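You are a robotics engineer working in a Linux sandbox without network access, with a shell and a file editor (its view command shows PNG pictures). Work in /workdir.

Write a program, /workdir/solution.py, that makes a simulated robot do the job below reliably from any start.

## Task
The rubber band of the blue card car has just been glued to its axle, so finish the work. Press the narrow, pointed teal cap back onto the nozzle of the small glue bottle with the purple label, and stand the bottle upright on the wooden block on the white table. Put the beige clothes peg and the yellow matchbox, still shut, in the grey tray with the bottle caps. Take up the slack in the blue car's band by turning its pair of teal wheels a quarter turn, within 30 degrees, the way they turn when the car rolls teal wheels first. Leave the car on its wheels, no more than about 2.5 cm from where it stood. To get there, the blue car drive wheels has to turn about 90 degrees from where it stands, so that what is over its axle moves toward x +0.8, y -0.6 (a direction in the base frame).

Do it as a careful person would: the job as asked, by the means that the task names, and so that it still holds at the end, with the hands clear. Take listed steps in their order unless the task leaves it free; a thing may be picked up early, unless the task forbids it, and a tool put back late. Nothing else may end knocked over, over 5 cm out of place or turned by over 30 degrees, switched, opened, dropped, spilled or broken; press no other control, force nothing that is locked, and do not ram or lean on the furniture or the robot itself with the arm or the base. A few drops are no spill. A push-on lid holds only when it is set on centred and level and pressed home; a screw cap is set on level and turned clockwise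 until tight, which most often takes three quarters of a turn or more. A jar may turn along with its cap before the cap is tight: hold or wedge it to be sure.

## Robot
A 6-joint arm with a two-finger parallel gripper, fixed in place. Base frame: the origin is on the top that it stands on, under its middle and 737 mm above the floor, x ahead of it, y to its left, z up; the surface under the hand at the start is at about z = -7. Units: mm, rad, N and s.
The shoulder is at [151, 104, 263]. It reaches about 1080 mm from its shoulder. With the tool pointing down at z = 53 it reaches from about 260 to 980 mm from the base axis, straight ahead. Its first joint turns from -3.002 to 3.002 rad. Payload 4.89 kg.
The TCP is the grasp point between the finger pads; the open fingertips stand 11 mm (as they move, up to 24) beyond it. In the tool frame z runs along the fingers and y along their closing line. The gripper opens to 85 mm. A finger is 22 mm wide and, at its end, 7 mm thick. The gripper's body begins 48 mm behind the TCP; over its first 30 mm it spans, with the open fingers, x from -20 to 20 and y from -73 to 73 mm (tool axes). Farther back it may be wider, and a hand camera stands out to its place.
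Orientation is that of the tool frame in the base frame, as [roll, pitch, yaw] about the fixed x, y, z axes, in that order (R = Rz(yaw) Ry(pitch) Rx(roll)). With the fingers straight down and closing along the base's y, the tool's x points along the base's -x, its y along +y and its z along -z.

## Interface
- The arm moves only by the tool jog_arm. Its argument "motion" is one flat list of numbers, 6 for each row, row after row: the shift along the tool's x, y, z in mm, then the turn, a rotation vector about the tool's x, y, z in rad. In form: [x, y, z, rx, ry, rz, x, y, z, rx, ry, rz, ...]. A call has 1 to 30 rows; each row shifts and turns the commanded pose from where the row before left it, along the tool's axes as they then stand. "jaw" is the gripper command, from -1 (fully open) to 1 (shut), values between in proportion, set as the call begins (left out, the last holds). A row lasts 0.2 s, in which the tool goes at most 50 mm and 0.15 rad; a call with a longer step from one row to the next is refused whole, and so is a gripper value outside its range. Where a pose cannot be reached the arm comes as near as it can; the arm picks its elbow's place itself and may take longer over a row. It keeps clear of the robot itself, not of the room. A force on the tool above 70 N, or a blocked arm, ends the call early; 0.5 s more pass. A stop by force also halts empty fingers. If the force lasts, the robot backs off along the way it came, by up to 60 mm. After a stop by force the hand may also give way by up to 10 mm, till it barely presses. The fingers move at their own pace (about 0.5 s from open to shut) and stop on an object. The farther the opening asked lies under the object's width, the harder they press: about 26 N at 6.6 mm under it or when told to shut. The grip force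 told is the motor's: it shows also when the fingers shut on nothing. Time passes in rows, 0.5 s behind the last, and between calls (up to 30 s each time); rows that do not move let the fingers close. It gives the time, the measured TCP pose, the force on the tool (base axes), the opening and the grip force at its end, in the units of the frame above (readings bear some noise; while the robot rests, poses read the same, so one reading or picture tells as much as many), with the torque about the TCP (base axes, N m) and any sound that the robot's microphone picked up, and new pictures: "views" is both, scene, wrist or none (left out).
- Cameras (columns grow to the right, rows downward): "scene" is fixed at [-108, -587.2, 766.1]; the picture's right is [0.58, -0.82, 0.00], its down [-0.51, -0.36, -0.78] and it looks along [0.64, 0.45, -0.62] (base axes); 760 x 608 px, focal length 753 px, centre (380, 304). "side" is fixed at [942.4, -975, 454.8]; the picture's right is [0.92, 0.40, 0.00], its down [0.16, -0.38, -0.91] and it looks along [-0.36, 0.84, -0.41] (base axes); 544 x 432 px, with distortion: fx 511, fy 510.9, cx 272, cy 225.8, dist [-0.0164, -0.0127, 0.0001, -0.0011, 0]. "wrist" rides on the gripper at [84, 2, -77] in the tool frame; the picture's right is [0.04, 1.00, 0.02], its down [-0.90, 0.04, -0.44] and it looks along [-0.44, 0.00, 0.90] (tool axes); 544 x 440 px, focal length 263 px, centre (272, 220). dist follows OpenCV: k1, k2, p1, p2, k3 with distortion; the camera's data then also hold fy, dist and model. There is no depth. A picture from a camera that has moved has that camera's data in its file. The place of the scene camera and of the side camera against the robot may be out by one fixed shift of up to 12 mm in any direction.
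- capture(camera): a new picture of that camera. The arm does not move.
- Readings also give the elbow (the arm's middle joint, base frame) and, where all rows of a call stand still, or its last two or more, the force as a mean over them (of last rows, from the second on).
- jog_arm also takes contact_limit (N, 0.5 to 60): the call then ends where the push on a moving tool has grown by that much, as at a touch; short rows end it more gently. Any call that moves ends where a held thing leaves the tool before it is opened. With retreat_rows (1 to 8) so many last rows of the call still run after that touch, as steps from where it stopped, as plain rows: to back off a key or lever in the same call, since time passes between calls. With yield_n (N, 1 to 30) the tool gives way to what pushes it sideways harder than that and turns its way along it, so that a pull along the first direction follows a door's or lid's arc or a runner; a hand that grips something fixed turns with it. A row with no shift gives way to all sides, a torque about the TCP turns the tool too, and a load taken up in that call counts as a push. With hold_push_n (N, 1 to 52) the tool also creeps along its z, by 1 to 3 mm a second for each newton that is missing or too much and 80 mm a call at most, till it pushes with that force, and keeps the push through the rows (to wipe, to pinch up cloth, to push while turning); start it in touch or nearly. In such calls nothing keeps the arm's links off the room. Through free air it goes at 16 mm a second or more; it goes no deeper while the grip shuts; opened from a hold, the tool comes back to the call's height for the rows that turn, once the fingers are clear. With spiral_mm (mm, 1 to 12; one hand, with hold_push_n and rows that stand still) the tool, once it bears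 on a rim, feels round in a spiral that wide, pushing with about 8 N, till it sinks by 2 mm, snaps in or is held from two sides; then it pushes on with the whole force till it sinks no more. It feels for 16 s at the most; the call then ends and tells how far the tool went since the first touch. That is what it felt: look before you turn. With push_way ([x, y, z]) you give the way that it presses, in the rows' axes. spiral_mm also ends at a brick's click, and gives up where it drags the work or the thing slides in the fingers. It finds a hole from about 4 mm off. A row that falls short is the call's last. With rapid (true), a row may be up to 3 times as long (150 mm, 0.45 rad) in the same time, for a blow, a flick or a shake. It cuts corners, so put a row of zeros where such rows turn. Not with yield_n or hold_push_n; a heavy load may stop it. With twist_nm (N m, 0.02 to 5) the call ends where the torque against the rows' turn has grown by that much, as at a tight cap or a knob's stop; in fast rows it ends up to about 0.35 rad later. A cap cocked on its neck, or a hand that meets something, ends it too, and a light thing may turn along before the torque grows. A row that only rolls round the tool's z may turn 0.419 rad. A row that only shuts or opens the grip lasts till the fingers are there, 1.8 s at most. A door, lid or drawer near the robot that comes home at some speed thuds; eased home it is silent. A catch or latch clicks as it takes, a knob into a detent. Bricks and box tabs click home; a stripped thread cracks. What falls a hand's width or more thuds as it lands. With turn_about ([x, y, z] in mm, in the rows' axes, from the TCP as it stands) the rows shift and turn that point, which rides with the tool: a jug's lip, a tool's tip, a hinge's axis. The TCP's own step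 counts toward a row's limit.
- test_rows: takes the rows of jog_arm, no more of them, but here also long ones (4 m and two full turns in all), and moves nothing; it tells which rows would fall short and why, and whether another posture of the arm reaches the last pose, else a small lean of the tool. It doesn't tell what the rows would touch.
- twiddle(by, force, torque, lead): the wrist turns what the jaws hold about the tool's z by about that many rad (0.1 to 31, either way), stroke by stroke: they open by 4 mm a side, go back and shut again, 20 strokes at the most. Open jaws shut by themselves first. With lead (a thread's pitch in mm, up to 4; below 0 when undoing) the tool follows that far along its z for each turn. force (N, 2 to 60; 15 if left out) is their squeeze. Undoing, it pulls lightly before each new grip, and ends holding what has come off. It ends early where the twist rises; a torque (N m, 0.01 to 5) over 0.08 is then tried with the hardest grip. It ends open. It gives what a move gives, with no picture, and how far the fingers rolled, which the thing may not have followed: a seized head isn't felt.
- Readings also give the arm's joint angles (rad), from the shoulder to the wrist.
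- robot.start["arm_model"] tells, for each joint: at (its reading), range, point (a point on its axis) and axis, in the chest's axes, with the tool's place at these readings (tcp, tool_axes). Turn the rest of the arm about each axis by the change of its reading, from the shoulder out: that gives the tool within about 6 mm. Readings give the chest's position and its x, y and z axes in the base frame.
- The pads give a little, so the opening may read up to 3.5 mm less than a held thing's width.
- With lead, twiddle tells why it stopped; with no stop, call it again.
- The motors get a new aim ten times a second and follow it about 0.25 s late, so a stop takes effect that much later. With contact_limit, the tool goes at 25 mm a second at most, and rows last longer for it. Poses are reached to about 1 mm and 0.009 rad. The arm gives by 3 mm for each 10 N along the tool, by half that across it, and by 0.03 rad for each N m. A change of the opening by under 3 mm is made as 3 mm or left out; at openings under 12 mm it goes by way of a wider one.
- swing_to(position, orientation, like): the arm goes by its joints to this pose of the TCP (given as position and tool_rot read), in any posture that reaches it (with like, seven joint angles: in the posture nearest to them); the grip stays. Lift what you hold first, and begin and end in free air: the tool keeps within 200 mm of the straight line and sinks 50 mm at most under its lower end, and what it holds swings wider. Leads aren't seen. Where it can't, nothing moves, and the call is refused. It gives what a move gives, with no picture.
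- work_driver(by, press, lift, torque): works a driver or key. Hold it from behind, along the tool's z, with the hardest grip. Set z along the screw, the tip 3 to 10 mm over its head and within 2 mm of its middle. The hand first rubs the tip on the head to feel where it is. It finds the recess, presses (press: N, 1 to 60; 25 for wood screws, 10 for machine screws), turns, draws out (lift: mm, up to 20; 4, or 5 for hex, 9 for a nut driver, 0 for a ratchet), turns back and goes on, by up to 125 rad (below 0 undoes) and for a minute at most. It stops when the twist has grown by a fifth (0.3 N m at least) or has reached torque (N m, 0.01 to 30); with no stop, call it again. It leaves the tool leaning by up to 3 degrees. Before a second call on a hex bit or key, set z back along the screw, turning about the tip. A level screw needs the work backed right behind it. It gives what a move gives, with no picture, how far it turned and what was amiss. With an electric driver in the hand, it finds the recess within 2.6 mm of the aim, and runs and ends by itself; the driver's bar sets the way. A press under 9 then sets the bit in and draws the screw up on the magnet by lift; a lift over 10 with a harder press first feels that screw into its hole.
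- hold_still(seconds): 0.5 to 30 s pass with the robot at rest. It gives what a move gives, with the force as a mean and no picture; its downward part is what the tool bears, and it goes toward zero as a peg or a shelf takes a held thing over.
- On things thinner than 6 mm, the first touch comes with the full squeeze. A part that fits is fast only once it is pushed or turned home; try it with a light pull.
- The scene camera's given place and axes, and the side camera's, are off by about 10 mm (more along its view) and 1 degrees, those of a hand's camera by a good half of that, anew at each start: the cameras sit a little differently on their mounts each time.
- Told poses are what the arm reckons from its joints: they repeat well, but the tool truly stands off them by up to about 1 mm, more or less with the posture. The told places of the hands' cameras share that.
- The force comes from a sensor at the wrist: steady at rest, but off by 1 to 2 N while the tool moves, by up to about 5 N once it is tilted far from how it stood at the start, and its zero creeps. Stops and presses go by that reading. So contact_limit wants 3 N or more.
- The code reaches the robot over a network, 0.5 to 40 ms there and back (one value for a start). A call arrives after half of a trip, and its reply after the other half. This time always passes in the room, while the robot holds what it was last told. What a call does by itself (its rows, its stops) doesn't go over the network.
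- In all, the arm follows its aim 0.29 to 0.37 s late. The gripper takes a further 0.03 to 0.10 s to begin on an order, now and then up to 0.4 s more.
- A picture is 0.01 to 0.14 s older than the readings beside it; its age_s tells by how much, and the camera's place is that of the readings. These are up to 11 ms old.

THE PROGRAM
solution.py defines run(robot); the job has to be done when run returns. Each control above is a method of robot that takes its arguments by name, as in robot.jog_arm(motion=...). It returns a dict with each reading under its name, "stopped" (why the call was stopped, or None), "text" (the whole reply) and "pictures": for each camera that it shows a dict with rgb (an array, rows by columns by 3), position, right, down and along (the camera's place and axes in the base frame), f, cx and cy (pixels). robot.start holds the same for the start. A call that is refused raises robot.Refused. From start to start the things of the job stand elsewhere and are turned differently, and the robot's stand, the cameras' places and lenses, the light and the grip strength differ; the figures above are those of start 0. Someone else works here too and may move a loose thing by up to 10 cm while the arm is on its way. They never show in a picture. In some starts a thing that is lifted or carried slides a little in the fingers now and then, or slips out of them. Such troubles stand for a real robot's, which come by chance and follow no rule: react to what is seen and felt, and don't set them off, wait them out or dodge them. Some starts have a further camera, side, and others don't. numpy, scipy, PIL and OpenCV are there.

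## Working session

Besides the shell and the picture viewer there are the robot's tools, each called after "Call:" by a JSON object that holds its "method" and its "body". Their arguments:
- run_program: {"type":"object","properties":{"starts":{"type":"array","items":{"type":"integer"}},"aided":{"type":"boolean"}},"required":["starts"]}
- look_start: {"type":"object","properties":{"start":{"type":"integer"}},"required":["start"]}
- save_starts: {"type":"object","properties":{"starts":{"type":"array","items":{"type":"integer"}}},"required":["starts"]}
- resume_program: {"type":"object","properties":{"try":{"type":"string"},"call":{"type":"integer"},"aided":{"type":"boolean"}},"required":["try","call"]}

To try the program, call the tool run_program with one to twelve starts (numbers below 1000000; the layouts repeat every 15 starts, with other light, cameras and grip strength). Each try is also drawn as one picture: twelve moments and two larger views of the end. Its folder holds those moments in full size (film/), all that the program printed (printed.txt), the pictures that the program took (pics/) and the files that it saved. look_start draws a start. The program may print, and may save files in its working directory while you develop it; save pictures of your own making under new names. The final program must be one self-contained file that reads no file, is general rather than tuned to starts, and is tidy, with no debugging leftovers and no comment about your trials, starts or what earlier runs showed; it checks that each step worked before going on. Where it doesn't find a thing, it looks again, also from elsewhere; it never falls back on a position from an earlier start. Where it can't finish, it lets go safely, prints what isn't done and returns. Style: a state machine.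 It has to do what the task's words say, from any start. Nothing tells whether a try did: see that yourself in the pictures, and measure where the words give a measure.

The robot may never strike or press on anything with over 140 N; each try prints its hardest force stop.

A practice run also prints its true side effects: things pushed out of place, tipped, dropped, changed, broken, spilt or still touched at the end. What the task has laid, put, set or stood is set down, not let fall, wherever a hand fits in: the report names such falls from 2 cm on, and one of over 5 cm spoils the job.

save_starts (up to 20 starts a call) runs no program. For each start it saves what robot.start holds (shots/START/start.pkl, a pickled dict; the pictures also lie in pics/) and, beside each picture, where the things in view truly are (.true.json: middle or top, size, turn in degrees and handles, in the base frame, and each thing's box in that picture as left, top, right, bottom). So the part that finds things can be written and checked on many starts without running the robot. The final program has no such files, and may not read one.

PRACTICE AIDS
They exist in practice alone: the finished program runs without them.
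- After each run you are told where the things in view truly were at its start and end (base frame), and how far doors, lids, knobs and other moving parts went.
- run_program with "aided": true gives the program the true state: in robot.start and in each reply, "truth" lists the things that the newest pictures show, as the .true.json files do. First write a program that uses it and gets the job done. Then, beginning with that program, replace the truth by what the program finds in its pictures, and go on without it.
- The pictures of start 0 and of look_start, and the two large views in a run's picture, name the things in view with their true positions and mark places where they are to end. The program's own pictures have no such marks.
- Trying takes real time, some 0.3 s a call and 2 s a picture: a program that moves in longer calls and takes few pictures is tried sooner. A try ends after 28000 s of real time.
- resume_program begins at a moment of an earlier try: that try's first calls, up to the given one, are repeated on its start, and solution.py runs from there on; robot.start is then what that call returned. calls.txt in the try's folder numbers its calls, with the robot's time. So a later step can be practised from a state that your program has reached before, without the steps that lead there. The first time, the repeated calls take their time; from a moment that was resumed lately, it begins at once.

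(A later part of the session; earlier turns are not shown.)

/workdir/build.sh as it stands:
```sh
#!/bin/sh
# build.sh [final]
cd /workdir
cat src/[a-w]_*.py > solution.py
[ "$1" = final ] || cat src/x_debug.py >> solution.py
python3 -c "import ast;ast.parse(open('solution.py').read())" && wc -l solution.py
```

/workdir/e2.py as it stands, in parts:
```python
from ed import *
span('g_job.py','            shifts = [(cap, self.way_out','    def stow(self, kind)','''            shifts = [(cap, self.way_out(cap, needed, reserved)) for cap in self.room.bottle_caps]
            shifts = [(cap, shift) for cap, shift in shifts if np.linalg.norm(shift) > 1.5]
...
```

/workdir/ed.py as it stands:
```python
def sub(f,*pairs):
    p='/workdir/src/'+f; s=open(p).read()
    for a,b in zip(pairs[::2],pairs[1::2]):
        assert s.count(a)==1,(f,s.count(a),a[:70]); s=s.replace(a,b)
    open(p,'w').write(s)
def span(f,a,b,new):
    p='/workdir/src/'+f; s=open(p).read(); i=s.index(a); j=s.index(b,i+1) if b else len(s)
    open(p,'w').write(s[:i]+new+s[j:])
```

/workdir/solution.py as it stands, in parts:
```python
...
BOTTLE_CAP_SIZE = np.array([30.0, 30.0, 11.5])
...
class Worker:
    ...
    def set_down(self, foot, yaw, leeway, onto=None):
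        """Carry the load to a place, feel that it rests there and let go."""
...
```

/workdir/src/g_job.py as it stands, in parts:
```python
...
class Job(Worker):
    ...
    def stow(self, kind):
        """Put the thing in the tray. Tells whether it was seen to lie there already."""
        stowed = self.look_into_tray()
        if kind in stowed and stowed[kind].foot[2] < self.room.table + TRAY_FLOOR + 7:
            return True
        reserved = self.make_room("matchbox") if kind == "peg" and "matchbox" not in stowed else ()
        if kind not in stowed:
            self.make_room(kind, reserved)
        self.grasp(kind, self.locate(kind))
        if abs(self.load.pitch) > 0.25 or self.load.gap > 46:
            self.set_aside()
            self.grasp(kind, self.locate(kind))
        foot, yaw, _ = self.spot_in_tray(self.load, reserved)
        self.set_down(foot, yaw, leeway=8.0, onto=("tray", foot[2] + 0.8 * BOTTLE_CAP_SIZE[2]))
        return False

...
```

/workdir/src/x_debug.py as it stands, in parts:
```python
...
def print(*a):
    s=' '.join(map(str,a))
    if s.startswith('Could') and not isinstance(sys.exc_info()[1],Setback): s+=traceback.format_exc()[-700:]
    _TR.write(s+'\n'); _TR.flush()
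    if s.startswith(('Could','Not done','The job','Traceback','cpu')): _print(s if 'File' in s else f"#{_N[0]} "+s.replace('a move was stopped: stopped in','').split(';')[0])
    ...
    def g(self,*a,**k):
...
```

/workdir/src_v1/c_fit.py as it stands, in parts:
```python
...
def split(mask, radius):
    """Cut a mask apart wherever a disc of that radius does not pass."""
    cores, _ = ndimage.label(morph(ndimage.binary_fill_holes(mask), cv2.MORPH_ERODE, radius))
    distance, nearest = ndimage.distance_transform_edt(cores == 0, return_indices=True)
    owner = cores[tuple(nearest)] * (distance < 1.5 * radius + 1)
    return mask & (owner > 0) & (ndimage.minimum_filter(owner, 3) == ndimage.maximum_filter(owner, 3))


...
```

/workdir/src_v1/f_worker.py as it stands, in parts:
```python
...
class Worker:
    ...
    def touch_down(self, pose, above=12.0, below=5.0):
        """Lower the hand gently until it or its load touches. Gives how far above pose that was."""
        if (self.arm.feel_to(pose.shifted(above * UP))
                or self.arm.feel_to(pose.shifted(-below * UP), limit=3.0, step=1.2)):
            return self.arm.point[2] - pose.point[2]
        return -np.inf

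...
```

View /workdir/v/m.png

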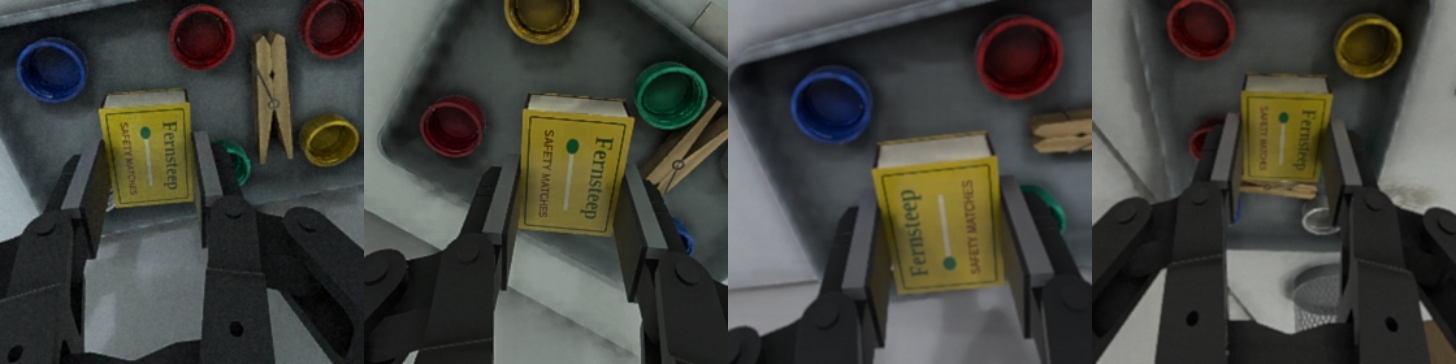

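```bash
cd /workdir; python3 - <<'E'
import re,glob
for f in sorted(glob.glob('runs/02[48]_*/trace.txt')+glob.glob('runs/03[2-4]*/trace.txt')):
    J=open(f.replace('trace','jogs')).read().splitlines()
    for l in open(f):
        m=re.search(r'\[(\d+)\|\d+\] touch_down.*-> ([-0-9.]+) at \[ *(\S+) +(\S+) +(\S+) *\].* g([0-9.]+)',l)
        if m and 30<float(m[6])<45 and (float(m[2])>2 or '033_start8' in f):
            k=min(range(len(J)),key=lambda k:abs(float(J[k].split()[1][1:])-int(m[1])))
            print(f[5:18],m[2],[ (round(eval(j.split()[2][1:])[2]),eval(j.split()[4][1:])[2]) for j in J[k-3:k+3]])
E
```

```text
024_start312/ 6.56 [(48, -0.2), (44, -0.2), (34, -0.1), (29, 0.5), (29, -0.09), (55, -0.4)]
028_start318/ 9.48 [(53, 0.1), (49, 0.0), (38, 0.7), (36, 1.1), (37, 0.13), (66, -0.7)]
028_start329/ 5.98 [(48, -0.1), (44, -0.8), (34, -0.9), (28, -0.4), (28, -0.44), (58, -1.3)]
033_start8005 -1.00 [(46, -0.7), (43, -0.5), (33, -0.3), (20, 0.7), (20, 0.28), (47, -0.4)]
033_start8112 -0.64 [(49, -0.2), (46, 0.0), (34, 0.0), (22, 0.3), (22, 0.12), (50, -0.4)]
033_start8206 4.19 [(49, 0.4), (50, 0.3), (40, 1.4), (32, 0.9), (32, 0.34), (59, -0.2)]
033_start8304 -0.21 [(54, 0.82), (52, 1.6), (41, 1.4), (29, 1.1), (29, 0.73), (57, 0.4)]
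033_start8402 -0.72 [(46, 1.1), (46, 0.7), (36, 0.5), (23, 1.6), (23, 0.86), (51, 0.0)]
034_start8304 3.28 [(57, 1.6), (52, 0.9), (42, 1.5), (33, 2.1), (33, 1.51), (61, 0.6)]
034_start9005 7.96 [(56, 0.2), (52, 0.2), (42, 0.4), (38, 0.4), (38, 0.35), (65, -0.1)]
```

```bash
cd /workdir; python3 - <<'E'
from ed import *
sub('g_job.py','''        self.set_down(foot, yaw, leeway=8.0, onto=("tray", foot[2] + 0.8 * BOTTLE_CAP_SIZE[2]))
''','''        below_cap_tops = 0.85 * BOTTLE_CAP_SIZE[2] * self.room.known["tray"].scale
        self.set_down(foot, yaw, leeway=below_cap_tops, onto=("tray", foot[2] + below_cap_tops))
''')
E
./build.sh final; cp solution.py final_v2.py; awk 'length>120' solution.py; python3 -m pyflakes solution.py 2>&1 | head; grep -n "open(\|pickle\|start [0-9]\|TODO" solution.py; sed -n '/    def stow(self/,/return False/p' solution.py; python3 -c "print([s%15 for s in (10005,11206,12302,13503,14704,15905)],[s%15 for s in (16206,17407,18608,19809,20110,21311)],[s%15 for s in (22512,23713,24914)])"
```

```text
1726 solution.py
python3.13: No module named pyflakes
    def stow(self, kind):
        """Put the thing in the tray. Tells whether it was seen to lie there already."""
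        stowed = self.look_into_tray()
        if kind in stowed and stowed[kind].foot[2] < self.room.table + TRAY_FLOOR + 7:
            return True
        reserved = self.make_room("matchbox") if kind == "peg" and "matchbox" not in stowed else ()
        if kind not in stowed:
            self.make_room(kind, reserved)
        self.grasp(kind, self.locate(kind))
        if abs(self.load.pitch) > 0.25 or self.load.gap > 46:
            self.set_aside()
            self.grasp(kind, self.locate(kind))
        foot, yaw, _ = self.spot_in_tray(self.load, reserved)
        below_cap_tops = 0.85 * BOTTLE_CAP_SIZE[2] * self.room.known["tray"].scale
        self.set_down(foot, yaw, leeway=below_cap_tops, onto=("tray", foot[2] + below_cap_tops))
        return False
[0, 1, 2, 3, 4, 5] [6, 7, 8, 9, 10, 11] [12, 13, 14]
```

Call:
{"method": "run_program", "body": {"starts": [10005,11206,12302,13503,14704,15905]}}

```text
start 10005: the program ran to its end; ended at 540 s after 265 calls; force stops 0; side effects: none; picture: runs/035_start10005/film.png
truly, at the start (base frame, mm): instant glue bottle middle [531.0, -457.0, 26.0], turned 66.0 degrees; wooden block top top [600.0, -426.0, 15.0], turned -34.0 degrees; beige clothes peg middle [948.0, -373.0, -2.0], turned -146.0 degrees; cap tray middle [427.0, 400.0, 3.0], turned 137.0 degrees; matchbox middle [696.0, -196.0, 1.0], turned -161.0 degrees; blue car drive wheels middle [524.0, -103.0, 7.0], turned to -0.0 degrees (shut 0.0, open 360.0); rubber band middle [511.0, -88.0, 10.0]; rubber band car middle [492.0, -79.0, 10.0], turned -40.0 degrees; blue car front wheels middle [460.0, -55.0, 8.0], turned to -0.0 degrees (shut 0.0, open 360.0); matchbox tray middle [696.0, -196.0, -2.0], slid to 0.0 (shut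 0.0, open 42.0); rubber band middle [752.0, -91.0, -6.0]; matchstick middle [664.0, -267.0, -6.0], turned -66.0 degrees; matchstick middle [553.0, -302.0, -6.0], turned -59.0 degrees; matchstick middle [695.0, -274.0, -6.0], turned -25.0 degrees; rubber band middle [794.0, -138.0, -6.0]; instant glue cap middle [387.0, -262.0, 7.0], turned -79.0 degrees
truly, at the end (base frame, mm): instant glue bottle middle [601.0, -427.0, 47.0], turned 122.0 degrees; wooden block top top [600.0, -426.0, 15.0], turned -34.0 degrees; beige clothes peg middle [405.0, 420.0, 2.0], turned -141.0 degrees; cap tray middle [427.0, 400.0, 3.0], turned 137.0 degrees; matchbox middle [443.0, 381.0, 4.0], turned -118.0 degrees; blue car drive wheels middle [541.0, -117.0, 7.0], turned to 92.0 degrees (shut 0.0, open 360.0); rubber band car middle [509.0, -93.0, 10.0], turned -40.0 degrees; rubber band middle [528.0, -102.0, 10.0]; blue car front wheels middle [477.0, -69.0, 8.0], turned to 1.2 degrees (shut 0.0, open 360.0); pierced orange bottle cap middle [467.0, 122.0, -1.0], turned -87.0 degrees; matchstick middle [553.0, -302.0, -6.0], turned -59.0 degrees; matchstick middle [664.0, -267.0, -6.0], turned -66.0 degrees; rubber band middle [752.0, -91.0, -6.0]; wheel and axle middle [390.0, 127.0, 25.0], turned -40.0 degrees; pierced green bottle cap middle [519.0, 168.0, -1.0], turned -56.0 degrees; matchstick middle [695.0, -274.0, -6.0], turned -25.0 degrees
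truly, parts that move: blue car drive wheels turns from 0 (shut) to 360 (open) degrees: -0 at the start, -1.1 to 92 on the way, 92 at the end; blue car front wheels turns from 0 (shut) to 360 (open) degrees: -0 at the start, -0.2 to 1.5 on the way, 1.2 at the end; matchbox tray slides from 0 (shut) to 42 (open) mm: 0 at the start, 0 to 0 on the way, 0 at the end; jaw of the beige clothes peg turns from 0 (shut) to 20 (open) degrees: -0 at the start, -0 to -0 on the way, -0 at the end; glue gun switch slides from 0 (shut) to 12 (open) mm: 0 at the start, 0 to 0 on the way, 0 at the end; glue gun trigger slides from 0 (shut) to 11 (open) mm: -0 at the start, -0 to -0 on the way, -0 at the end; jaw of the red clothes peg turns from 0 (shut) to 20 (open) degrees: -0 at the start, -0 to -0 on the way, -0 at the end; yellow car front wheels turns from 0 (shut) to 360 (open) degrees: -0 at the start, -0 to -0 on the way, -0 at the end
The job is done.

start 11206: the program ran to its end; ended at 560 s after 288 calls; force stops 0; side effects: none; picture: runs/035_start11206/film.png
truly, at the start (base frame, mm): instant glue bottle middle [329.0, -340.0, 29.0], turned -114.0 degrees; wooden block top top [505.0, -427.0, 18.0], turned -37.0 degrees; beige clothes peg middle [533.0, -129.0, 2.0], turned -169.0 degrees; cap tray middle [323.0, 388.0, 7.0], turned 117.0 degrees; matchbox middle [711.0, -437.0, 4.0], turned 16.0 degrees; blue car drive wheels middle [449.0, -111.0, 11.0], turned to 0.0 degrees (shut 0.0, open 360.0); instant glue cap middle [323.0, -243.0, 11.0], turned -95.0 degrees; matchstick middle [468.0, -297.0, -2.0], turned -67.0 degrees; wooden block middle [505.0, -427.0, 7.0], turned -43.0 degrees; matchstick middle [589.0, -310.0, -2.0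], turned -99.0 degrees; rubber band middle [437.0, -96.0, 13.0]; rubber band car middle [419.0, -87.0, 13.0], turned -43.0 degrees; jaw of the beige clothes peg middle [529.0, -121.0, 2.0], turned to -0.0 degrees (shut 0.0, open 20.0); blue car front wheels middle [390.0, -62.0, 11.0], turned to 0.0 degrees (shut 0.0, open 360.0)
truly, at the end (base frame, mm): instant glue bottle middle [505.0, -427.0, 49.0], turned -94.0 degrees; wooden block top top [505.0, -427.0, 18.0], turned -37.0 degrees; beige clothes peg middle [312.0, 424.0, 5.0], turned -63.0 degrees; cap tray middle [323.0, 388.0, 7.0], turned 117.0 degrees; matchbox middle [331.0, 362.0, 8.0], turned 117.0 degrees; blue car drive wheels middle [463.0, -125.0, 11.0], turned to 92.2 degrees (shut 0.0, open 360.0); rubber band car middle [433.0, -101.0, 13.0], turned -43.0 degrees; rubber band middle [451.0, -110.0, 13.0]; blue car front wheels middle [404.0, -76.0, 11.0], turned to -0.3 degrees (shut 0.0, open 360.0); matchstick middle [540.0, -223.0, -2.0], turned -43.0 degrees; matchstick middle [468.0, -297.0, -2.0], turned -67.0 degrees; pierced orange bottle cap middle [403.0, 112.0, 3.0], turned -45.0 degrees; rubber band middle [670.0, -111.0, -2.0]; wheel and axle middle [331.0, 117.0, 28.0], turned -43.0 degrees; matchstick middle [589.0, -310.0, -2.0], turned -99.0 degrees; pierced green bottle cap middle [451.0, 168.0, 3.0], turned -13.0 degrees
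truly, parts that move: blue car drive wheels turns from 0 (shut) to 360 (open) degrees: 0 at the start, -1.3 to 92.2 on the way, 92.2 at the end; jaw of the beige clothes peg turns from 0 (shut) to 20 (open) degrees: -0 at the start, -0 to -0 on the way, -0 at the end; blue car front wheels turns from 0 (shut) to 360 (open) degrees: 0 at the start, -0.3 to 0 on the way, -0.3 at the end; matchbox tray slides from 0 (shut) to 41 (open) mm: 0 at the start, 0 to 0 on the way, 0 at the end; yellow car front wheels turns from 0 (shut) to 360 (open) degrees: -0 at the start, -0 to -0 on the way, -0 at the end; glue gun trigger slides from 0 (shut) to 10 (open) mm: -0 at the start, -0 to -0 on the way, -0 at the end; jaw of the red clothes peg turns from 0 (shut) to 20 (open) degrees: -0 at the start, -0 to -0 on the way, -0 at the end
The job is done.

start 12302: the program ran to its end; ended at 483 s after 241 calls; force stops 0; side effects: none; picture: runs/035_start12302/film.png
truly, at the start (base frame, mm): instant glue bottle middle [330.0, -398.0, 26.0], turned 92.0 degrees; wooden block top top [631.0, -528.0, 14.0], turned -36.0 degrees; beige clothes peg middle [620.0, -383.0, -2.0], turned 19.0 degrees; cap tray middle [487.0, 292.0, 3.0], turned -37.0 degrees; matchbox middle [655.0, -251.0, 1.0], turned 122.0 degrees; blue car drive wheels middle [572.0, -209.0, 7.0], turned to -0.0 degrees (shut 0.0, open 360.0); instant glue cap middle [437.0, -357.0, 7.0], turned -95.0 degrees
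truly, at the end (base frame, mm): instant glue bottle middle [631.0, -527.0, 46.0], turned 115.0 degrees; wooden block top top [631.0, -528.0, 14.0], turned -36.0 degrees; beige clothes peg middle [461.0, 320.0, 2.0], turned -43.0 degrees; cap tray middle [487.0, 292.0, 3.0], turned -37.0 degrees; matchbox middle [512.0, 271.0, 5.0], turned -135.0 degrees; blue car drive wheels middle [588.0, -223.0, 7.0], turned to 90.9 degrees (shut 0.0, open 360.0); rubber band car middle [557.0, -198.0, 9.0], turned -42.0 degrees; rubber band middle [576.0, -208.0, 10.0]; blue car front wheels middle [528.0, -174.0, 8.0], turned to 0.6 degrees (shut 0.0, open 360.0); pierced orange bottle cap middle [546.0, 17.0, -1.0], turned -89.0 degrees; rubber band middle [795.0, -208.0, -6.0]; wheel and axle middle [452.0, 22.0, 25.0], turned -42.0 degrees; matchstick middle [664.0, -423.0, -5.0], turned 0.0 degrees; matchstick middle [768.0, -358.0, -5.0], turned -62.0 degrees; matchstick middle [660.0, -443.0, -5.0], turned -27.0 degrees; pierced green bottle cap middle [566.0, 70.0, -1.0], turned 15.0 degrees
truly, parts that move: blue car drive wheels turns from 0 (shut) to 360 (open) degrees: -0 at the start, -2.1 to 90.9 on the way, 90.9 at the end; blue car front wheels turns from 0 (shut) to 360 (open) degrees: -0 at the start, -0 to 0.7 on the way, 0.6 at the end; matchbox tray slides from 0 (shut) to 41 (open) mm: 0 at the start, 0 to 0 on the way, 0 at the end; jaw of the beige clothes peg turns from 0 (shut) to 20 (open) degrees: -0 at the start, -0 to -0 on the way, -0 at the end
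The job is done.

start 13503: the program ran to its end; ended at 532 s after 253 calls; force stops 0; side effects: none; picture: runs/035_start13503/film.png
truly, at the start (base frame, mm): instant glue bottle middle [591.0, -150.0, 33.0], turned 2.0 degrees; wooden block top top [961.0, -50.0, 21.0], turned 0.0 degrees; beige clothes peg middle [1012.0, 411.0, 2.0], turned -53.0 degrees; cap tray middle [277.0, 581.0, 8.0], turned -16.0 degrees; matchbox middle [820.0, 264.0, 5.0], turned 58.0 degrees; blue car drive wheels middle [692.0, 201.0, 13.0], turned to -0.0 degrees (shut 0.0, open 360.0); instant glue cap middle [657.0, -18.0, 13.0], turned -10.0 degrees
truly, at the end (base frame, mm): instant glue bottle middle [961.0, -50.0, 57.0], turned 19.0 degrees; wooden block top top [961.0, -50.0, 21.0], turned 0.0 degrees; beige clothes peg middle [238.0, 598.0, 7.0], turned -24.0 degrees; cap tray middle [278.0, 581.0, 8.0], turned -16.0 degrees; matchbox middle [313.0, 568.0, 9.0], turned 58.0 degrees; blue car drive wheels middle [713.0, 199.0, 13.0], turned to 83.4 degrees (shut 0.0, open 360.0); rubber band car middle [669.0, 201.0, 15.0], turned -6.0 degrees; rubber band middle [692.0, 205.0, 15.0]; blue car front wheels middle [625.0, 203.0, 13.0], turned to 74.6 degrees (shut 0.0, open 360.0); matchstick middle [846.0, 130.0, -2.0], turned 66.0 degrees; matchstick end middle [855.0, 150.0, -2.0], turned 66.0 degrees; pierced orange bottle cap middle [508.0, 380.0, 3.0], turned -5.0 degrees; rubber band middle [895.0, 353.0, -2.0]; wheel and axle middle [426.0, 330.0, 32.0], turned -6.0 degrees; matchstick middle [946.0, 206.0, -2.0], turned -67.0 degrees; matchstick middle [925.0, 89.0, -2.0], turned -21.0 degrees
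truly, parts that move: blue car drive wheels turns from 0 (shut) to 360 (open) degrees: -0 at the start, -0 to 83.7 on the way, 83.4 at the end; blue car front wheels turns from 0 (shut) to 360 (open) degrees: -0 at the start, -0 to 74.9 on the way, 74.6 at the end; matchbox tray slides from 0 (shut) to 47 (open) mm: 0 at the start, 0 to 0 on the way, 0 at the end; yellow car front wheels turns from 0 (shut) to 360 (open) degrees: -0 at the start, -0 to -0 on the way, -0 at the end; jaw of the beige clothes peg turns from 0 (shut) to 20 (open) degrees: -0 at the start, -0 to -0 on the way, -0 at the end; yellow car drive wheels turns from 0 (shut) to 360 (open) degrees: -0 at the start, -0 to -0 on the way, -0 at the end; glue gun trigger slides from 0 (shut) to 12 (open) mm: -0 at the start, -0 to -0 on the way, -0 at the end; glue gun switch slides from 0 (shut) to 14 (open) mm: 0 at the start, 0 to 0 on the way, 0 at the end
The job is done.

start 14704: the program ran to its end; ended at 546 s after 267 calls; force stops 0; side effects: none; picture: runs/035_start14704/film.png
truly, at the start (base frame, mm): instant glue bottle middle [694.0, 131.0, 27.0], turned -143.0 degrees; wooden block top top [891.0, 183.0, 15.0], turned 12.0 degrees; beige clothes peg middle [877.0, 504.0, -4.0], turned 99.0 degrees; cap tray middle [182.0, 666.0, 2.0], turned -171.0 degrees; matchbox middle [675.0, 346.0, -1.0], turned 1.0 degrees; blue car drive wheels middle [575.0, 376.0, 6.0], turned to 0.0 degrees (shut 0.0, open 360.0); card offcut middle [215.0, 324.0, -8.0], turned 75.0 degrees; card offcut middle [231.0, 386.0, -8.0], turned 19.0 degrees; wheel and axle middle [287.0, 449.0, 26.0], turned 6.0 degrees; blue car front wheels middle [487.0, 362.0, 7.0],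 turned to 0.0 degrees (shut 0.0, open 360.0); reed sleeve middle [206.0, 433.0, -6.0], turned 150.0 degrees; reed sleeve middle [203.0, 464.0, -6.0], turned -175.0 degrees; rubber band car middle [531.0, 369.0, 9.0], turned 6.0 degrees; pierced orange bottle cap middle [358.0, 510.0, -3.0], turned -43.0 degrees; wheel and axle middle [269.0, 523.0, 26.0], turned 36.0 degrees; long card strip middle [96.0, 393.0, -8.0], turned 8.0 degrees
truly, at the end (base frame, mm): instant glue bottle middle [890.0, 184.0, 51.0], turned -140.0 degrees; wooden block top top [890.0, 183.0, 15.0], turned 12.0 degrees; beige clothes peg middle [225.0, 669.0, 0.0], turned -178.0 degrees; cap tray middle [182.0, 666.0, 2.0], turned -171.0 degrees; matchbox middle [152.0, 658.0, 3.0], turned 17.0 degrees; blue car drive wheels middle [597.0, 378.0, 6.0], turned to 81.6 degrees (shut 0.0, open 360.0); rubber band car middle [552.0, 371.0, 9.0], turned 6.0 degrees; rubber band middle [574.0, 379.0, 9.0]; blue car front wheels middle [509.0, 364.0, 7.0], turned to 1.0 degrees (shut 0.0, open 360.0); matchstick middle [761.0, 348.0, -8.0], turned -1.0 degrees; pierced orange bottle cap middle [358.0, 510.0, -3.0], turned -43.0 degrees; matchstick middle [772.0, 270.0, -8.0], turned 25.0 degrees; wheel and axle middle [287.0, 449.0, 26.0], turned 6.0 degrees; rubber band middle [744.0, 566.0, -8.0]; matchstick middle [820.0, 327.0, -8.0], turned -18.0 degrees; pierced green bottle cap middle [347.0, 586.0, -3.0], turned 82.0 degrees
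truly, parts that move: blue car drive wheels turns from 0 (shut) to 360 (open) degrees: 0 at the start, 0 to 82.2 on the way, 81.6 at the end; blue car front wheels turns from 0 (shut) to 360 (open) degrees: 0 at the start, 0 to 1.5 on the way, 1 at the end; matchbox tray slides from 0 (shut) to 47 (open) mm: 0 at the start, 0 to 0 on the way, 0 at the end; jaw of the beige clothes peg turns from 0 (shut) to 20 (open) degrees: -0 at the start, -0 to -0 on the way, -0 at the end; glue gun trigger slides from 0 (shut) to 12 (open) mm: -0 at the start, -0 to -0 on the way, -0 at the end; glue gun switch slides from 0 (shut) to 14 (open) mm: 0 at the start, 0 to 0 on the way, 0 at the end; yellow car front wheels turns from 0 (shut) to 360 (open) degrees: -0 at the start, -0 to -0 on the way, -0 at the end
The job is done.

start 15905: the program ran to its end; ended at 477 s after 237 calls; force stops 0; side effects: none; picture: runs/035_start15905/film.png
truly, at the start (base frame, mm): instant glue bottle middle [661.0, -112.0, 31.0], turned 93.0 degrees; wooden block top top [801.0, -35.0, 20.0], turned 1.0 degrees; beige clothes peg middle [751.0, 49.0, 5.0], turned -174.0 degrees; cap tray middle [194.0, 519.0, 9.0], turned -14.0 degrees; matchbox middle [964.0, 144.0, 7.0], turned -43.0 degrees; blue car drive wheels middle [565.0, 179.0, 13.0], turned to 0.0 degrees (shut 0.0, open 360.0); instant glue cap middle [536.0, -6.0, 13.0], turned -4.0 degrees
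truly, at the end (base frame, mm): instant glue bottle middle [802.0, -34.0, 52.0], turned 109.0 degrees; wooden block top top [801.0, -35.0, 20.0], turned 1.0 degrees; beige clothes peg middle [166.0, 528.0, 8.0], turned -105.0 degrees; cap tray middle [194.0, 519.0, 9.0], turned -14.0 degrees; matchbox middle [220.0, 513.0, 10.0], turned 69.0 degrees; blue car drive wheels middle [585.0, 177.0, 13.0], turned to 89.7 degrees (shut 0.0, open 360.0); rubber band car middle [547.0, 178.0, 15.0], turned -5.0 degrees; rubber band middle [566.0, 181.0, 16.0]; blue car front wheels middle [509.0, 179.0, 14.0], turned to -0.5 degrees (shut 0.0, open 360.0); matchstick middle [718.0, 145.0, 1.0], turned 49.0 degrees; matchstick middle [731.0, 136.0, 1.0], turned -6.0 degrees; pierced orange bottle cap middle [408.0, 333.0, 5.0], turned 42.0 degrees; matchstick middle [762.0, 193.0, 1.0], turned -43.0 degrees; rubber band middle [738.0, 313.0, 0.0]; wheel and axle middle [332.0, 286.0, 30.0], turned -5.0 degrees; pierced green bottle cap middle [386.0, 390.0, 5.0], turned 21.0 degrees
truly, parts that move: blue car drive wheels turns from 0 (shut) to 360 (open) degrees: 0 at the start, -3.9 to 90.3 on the way, 89.7 at the end; blue car front wheels turns from 0 (shut) to 360 (open) degrees: 0 at the start, -0.5 to 0.3 on the way, -0.5 at the end; jaw of the beige clothes peg turns from 0 (shut) to 20 (open) degrees: -0 at the start, -0 to -0 on the way, -0 at the end; matchbox tray slides from 0 (shut) to 41 (open) mm: 0 at the start, 0 to 0 on the way, 0 at the end; glue gun switch slides from 0 (shut) to 12 (open) mm: 0 at the start, 0 to 0 on the way, 0 at the end; glue gun trigger slides from 0 (shut) to 10 (open) mm: -0 at the start, -0 to -0 on the way, -0 at the end; jaw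 of the red clothes peg turns from 0 (shut) to 20 (open) degrees: -0 at the start, -0 to -0 on the way, -0 at the end
The job is done.
```

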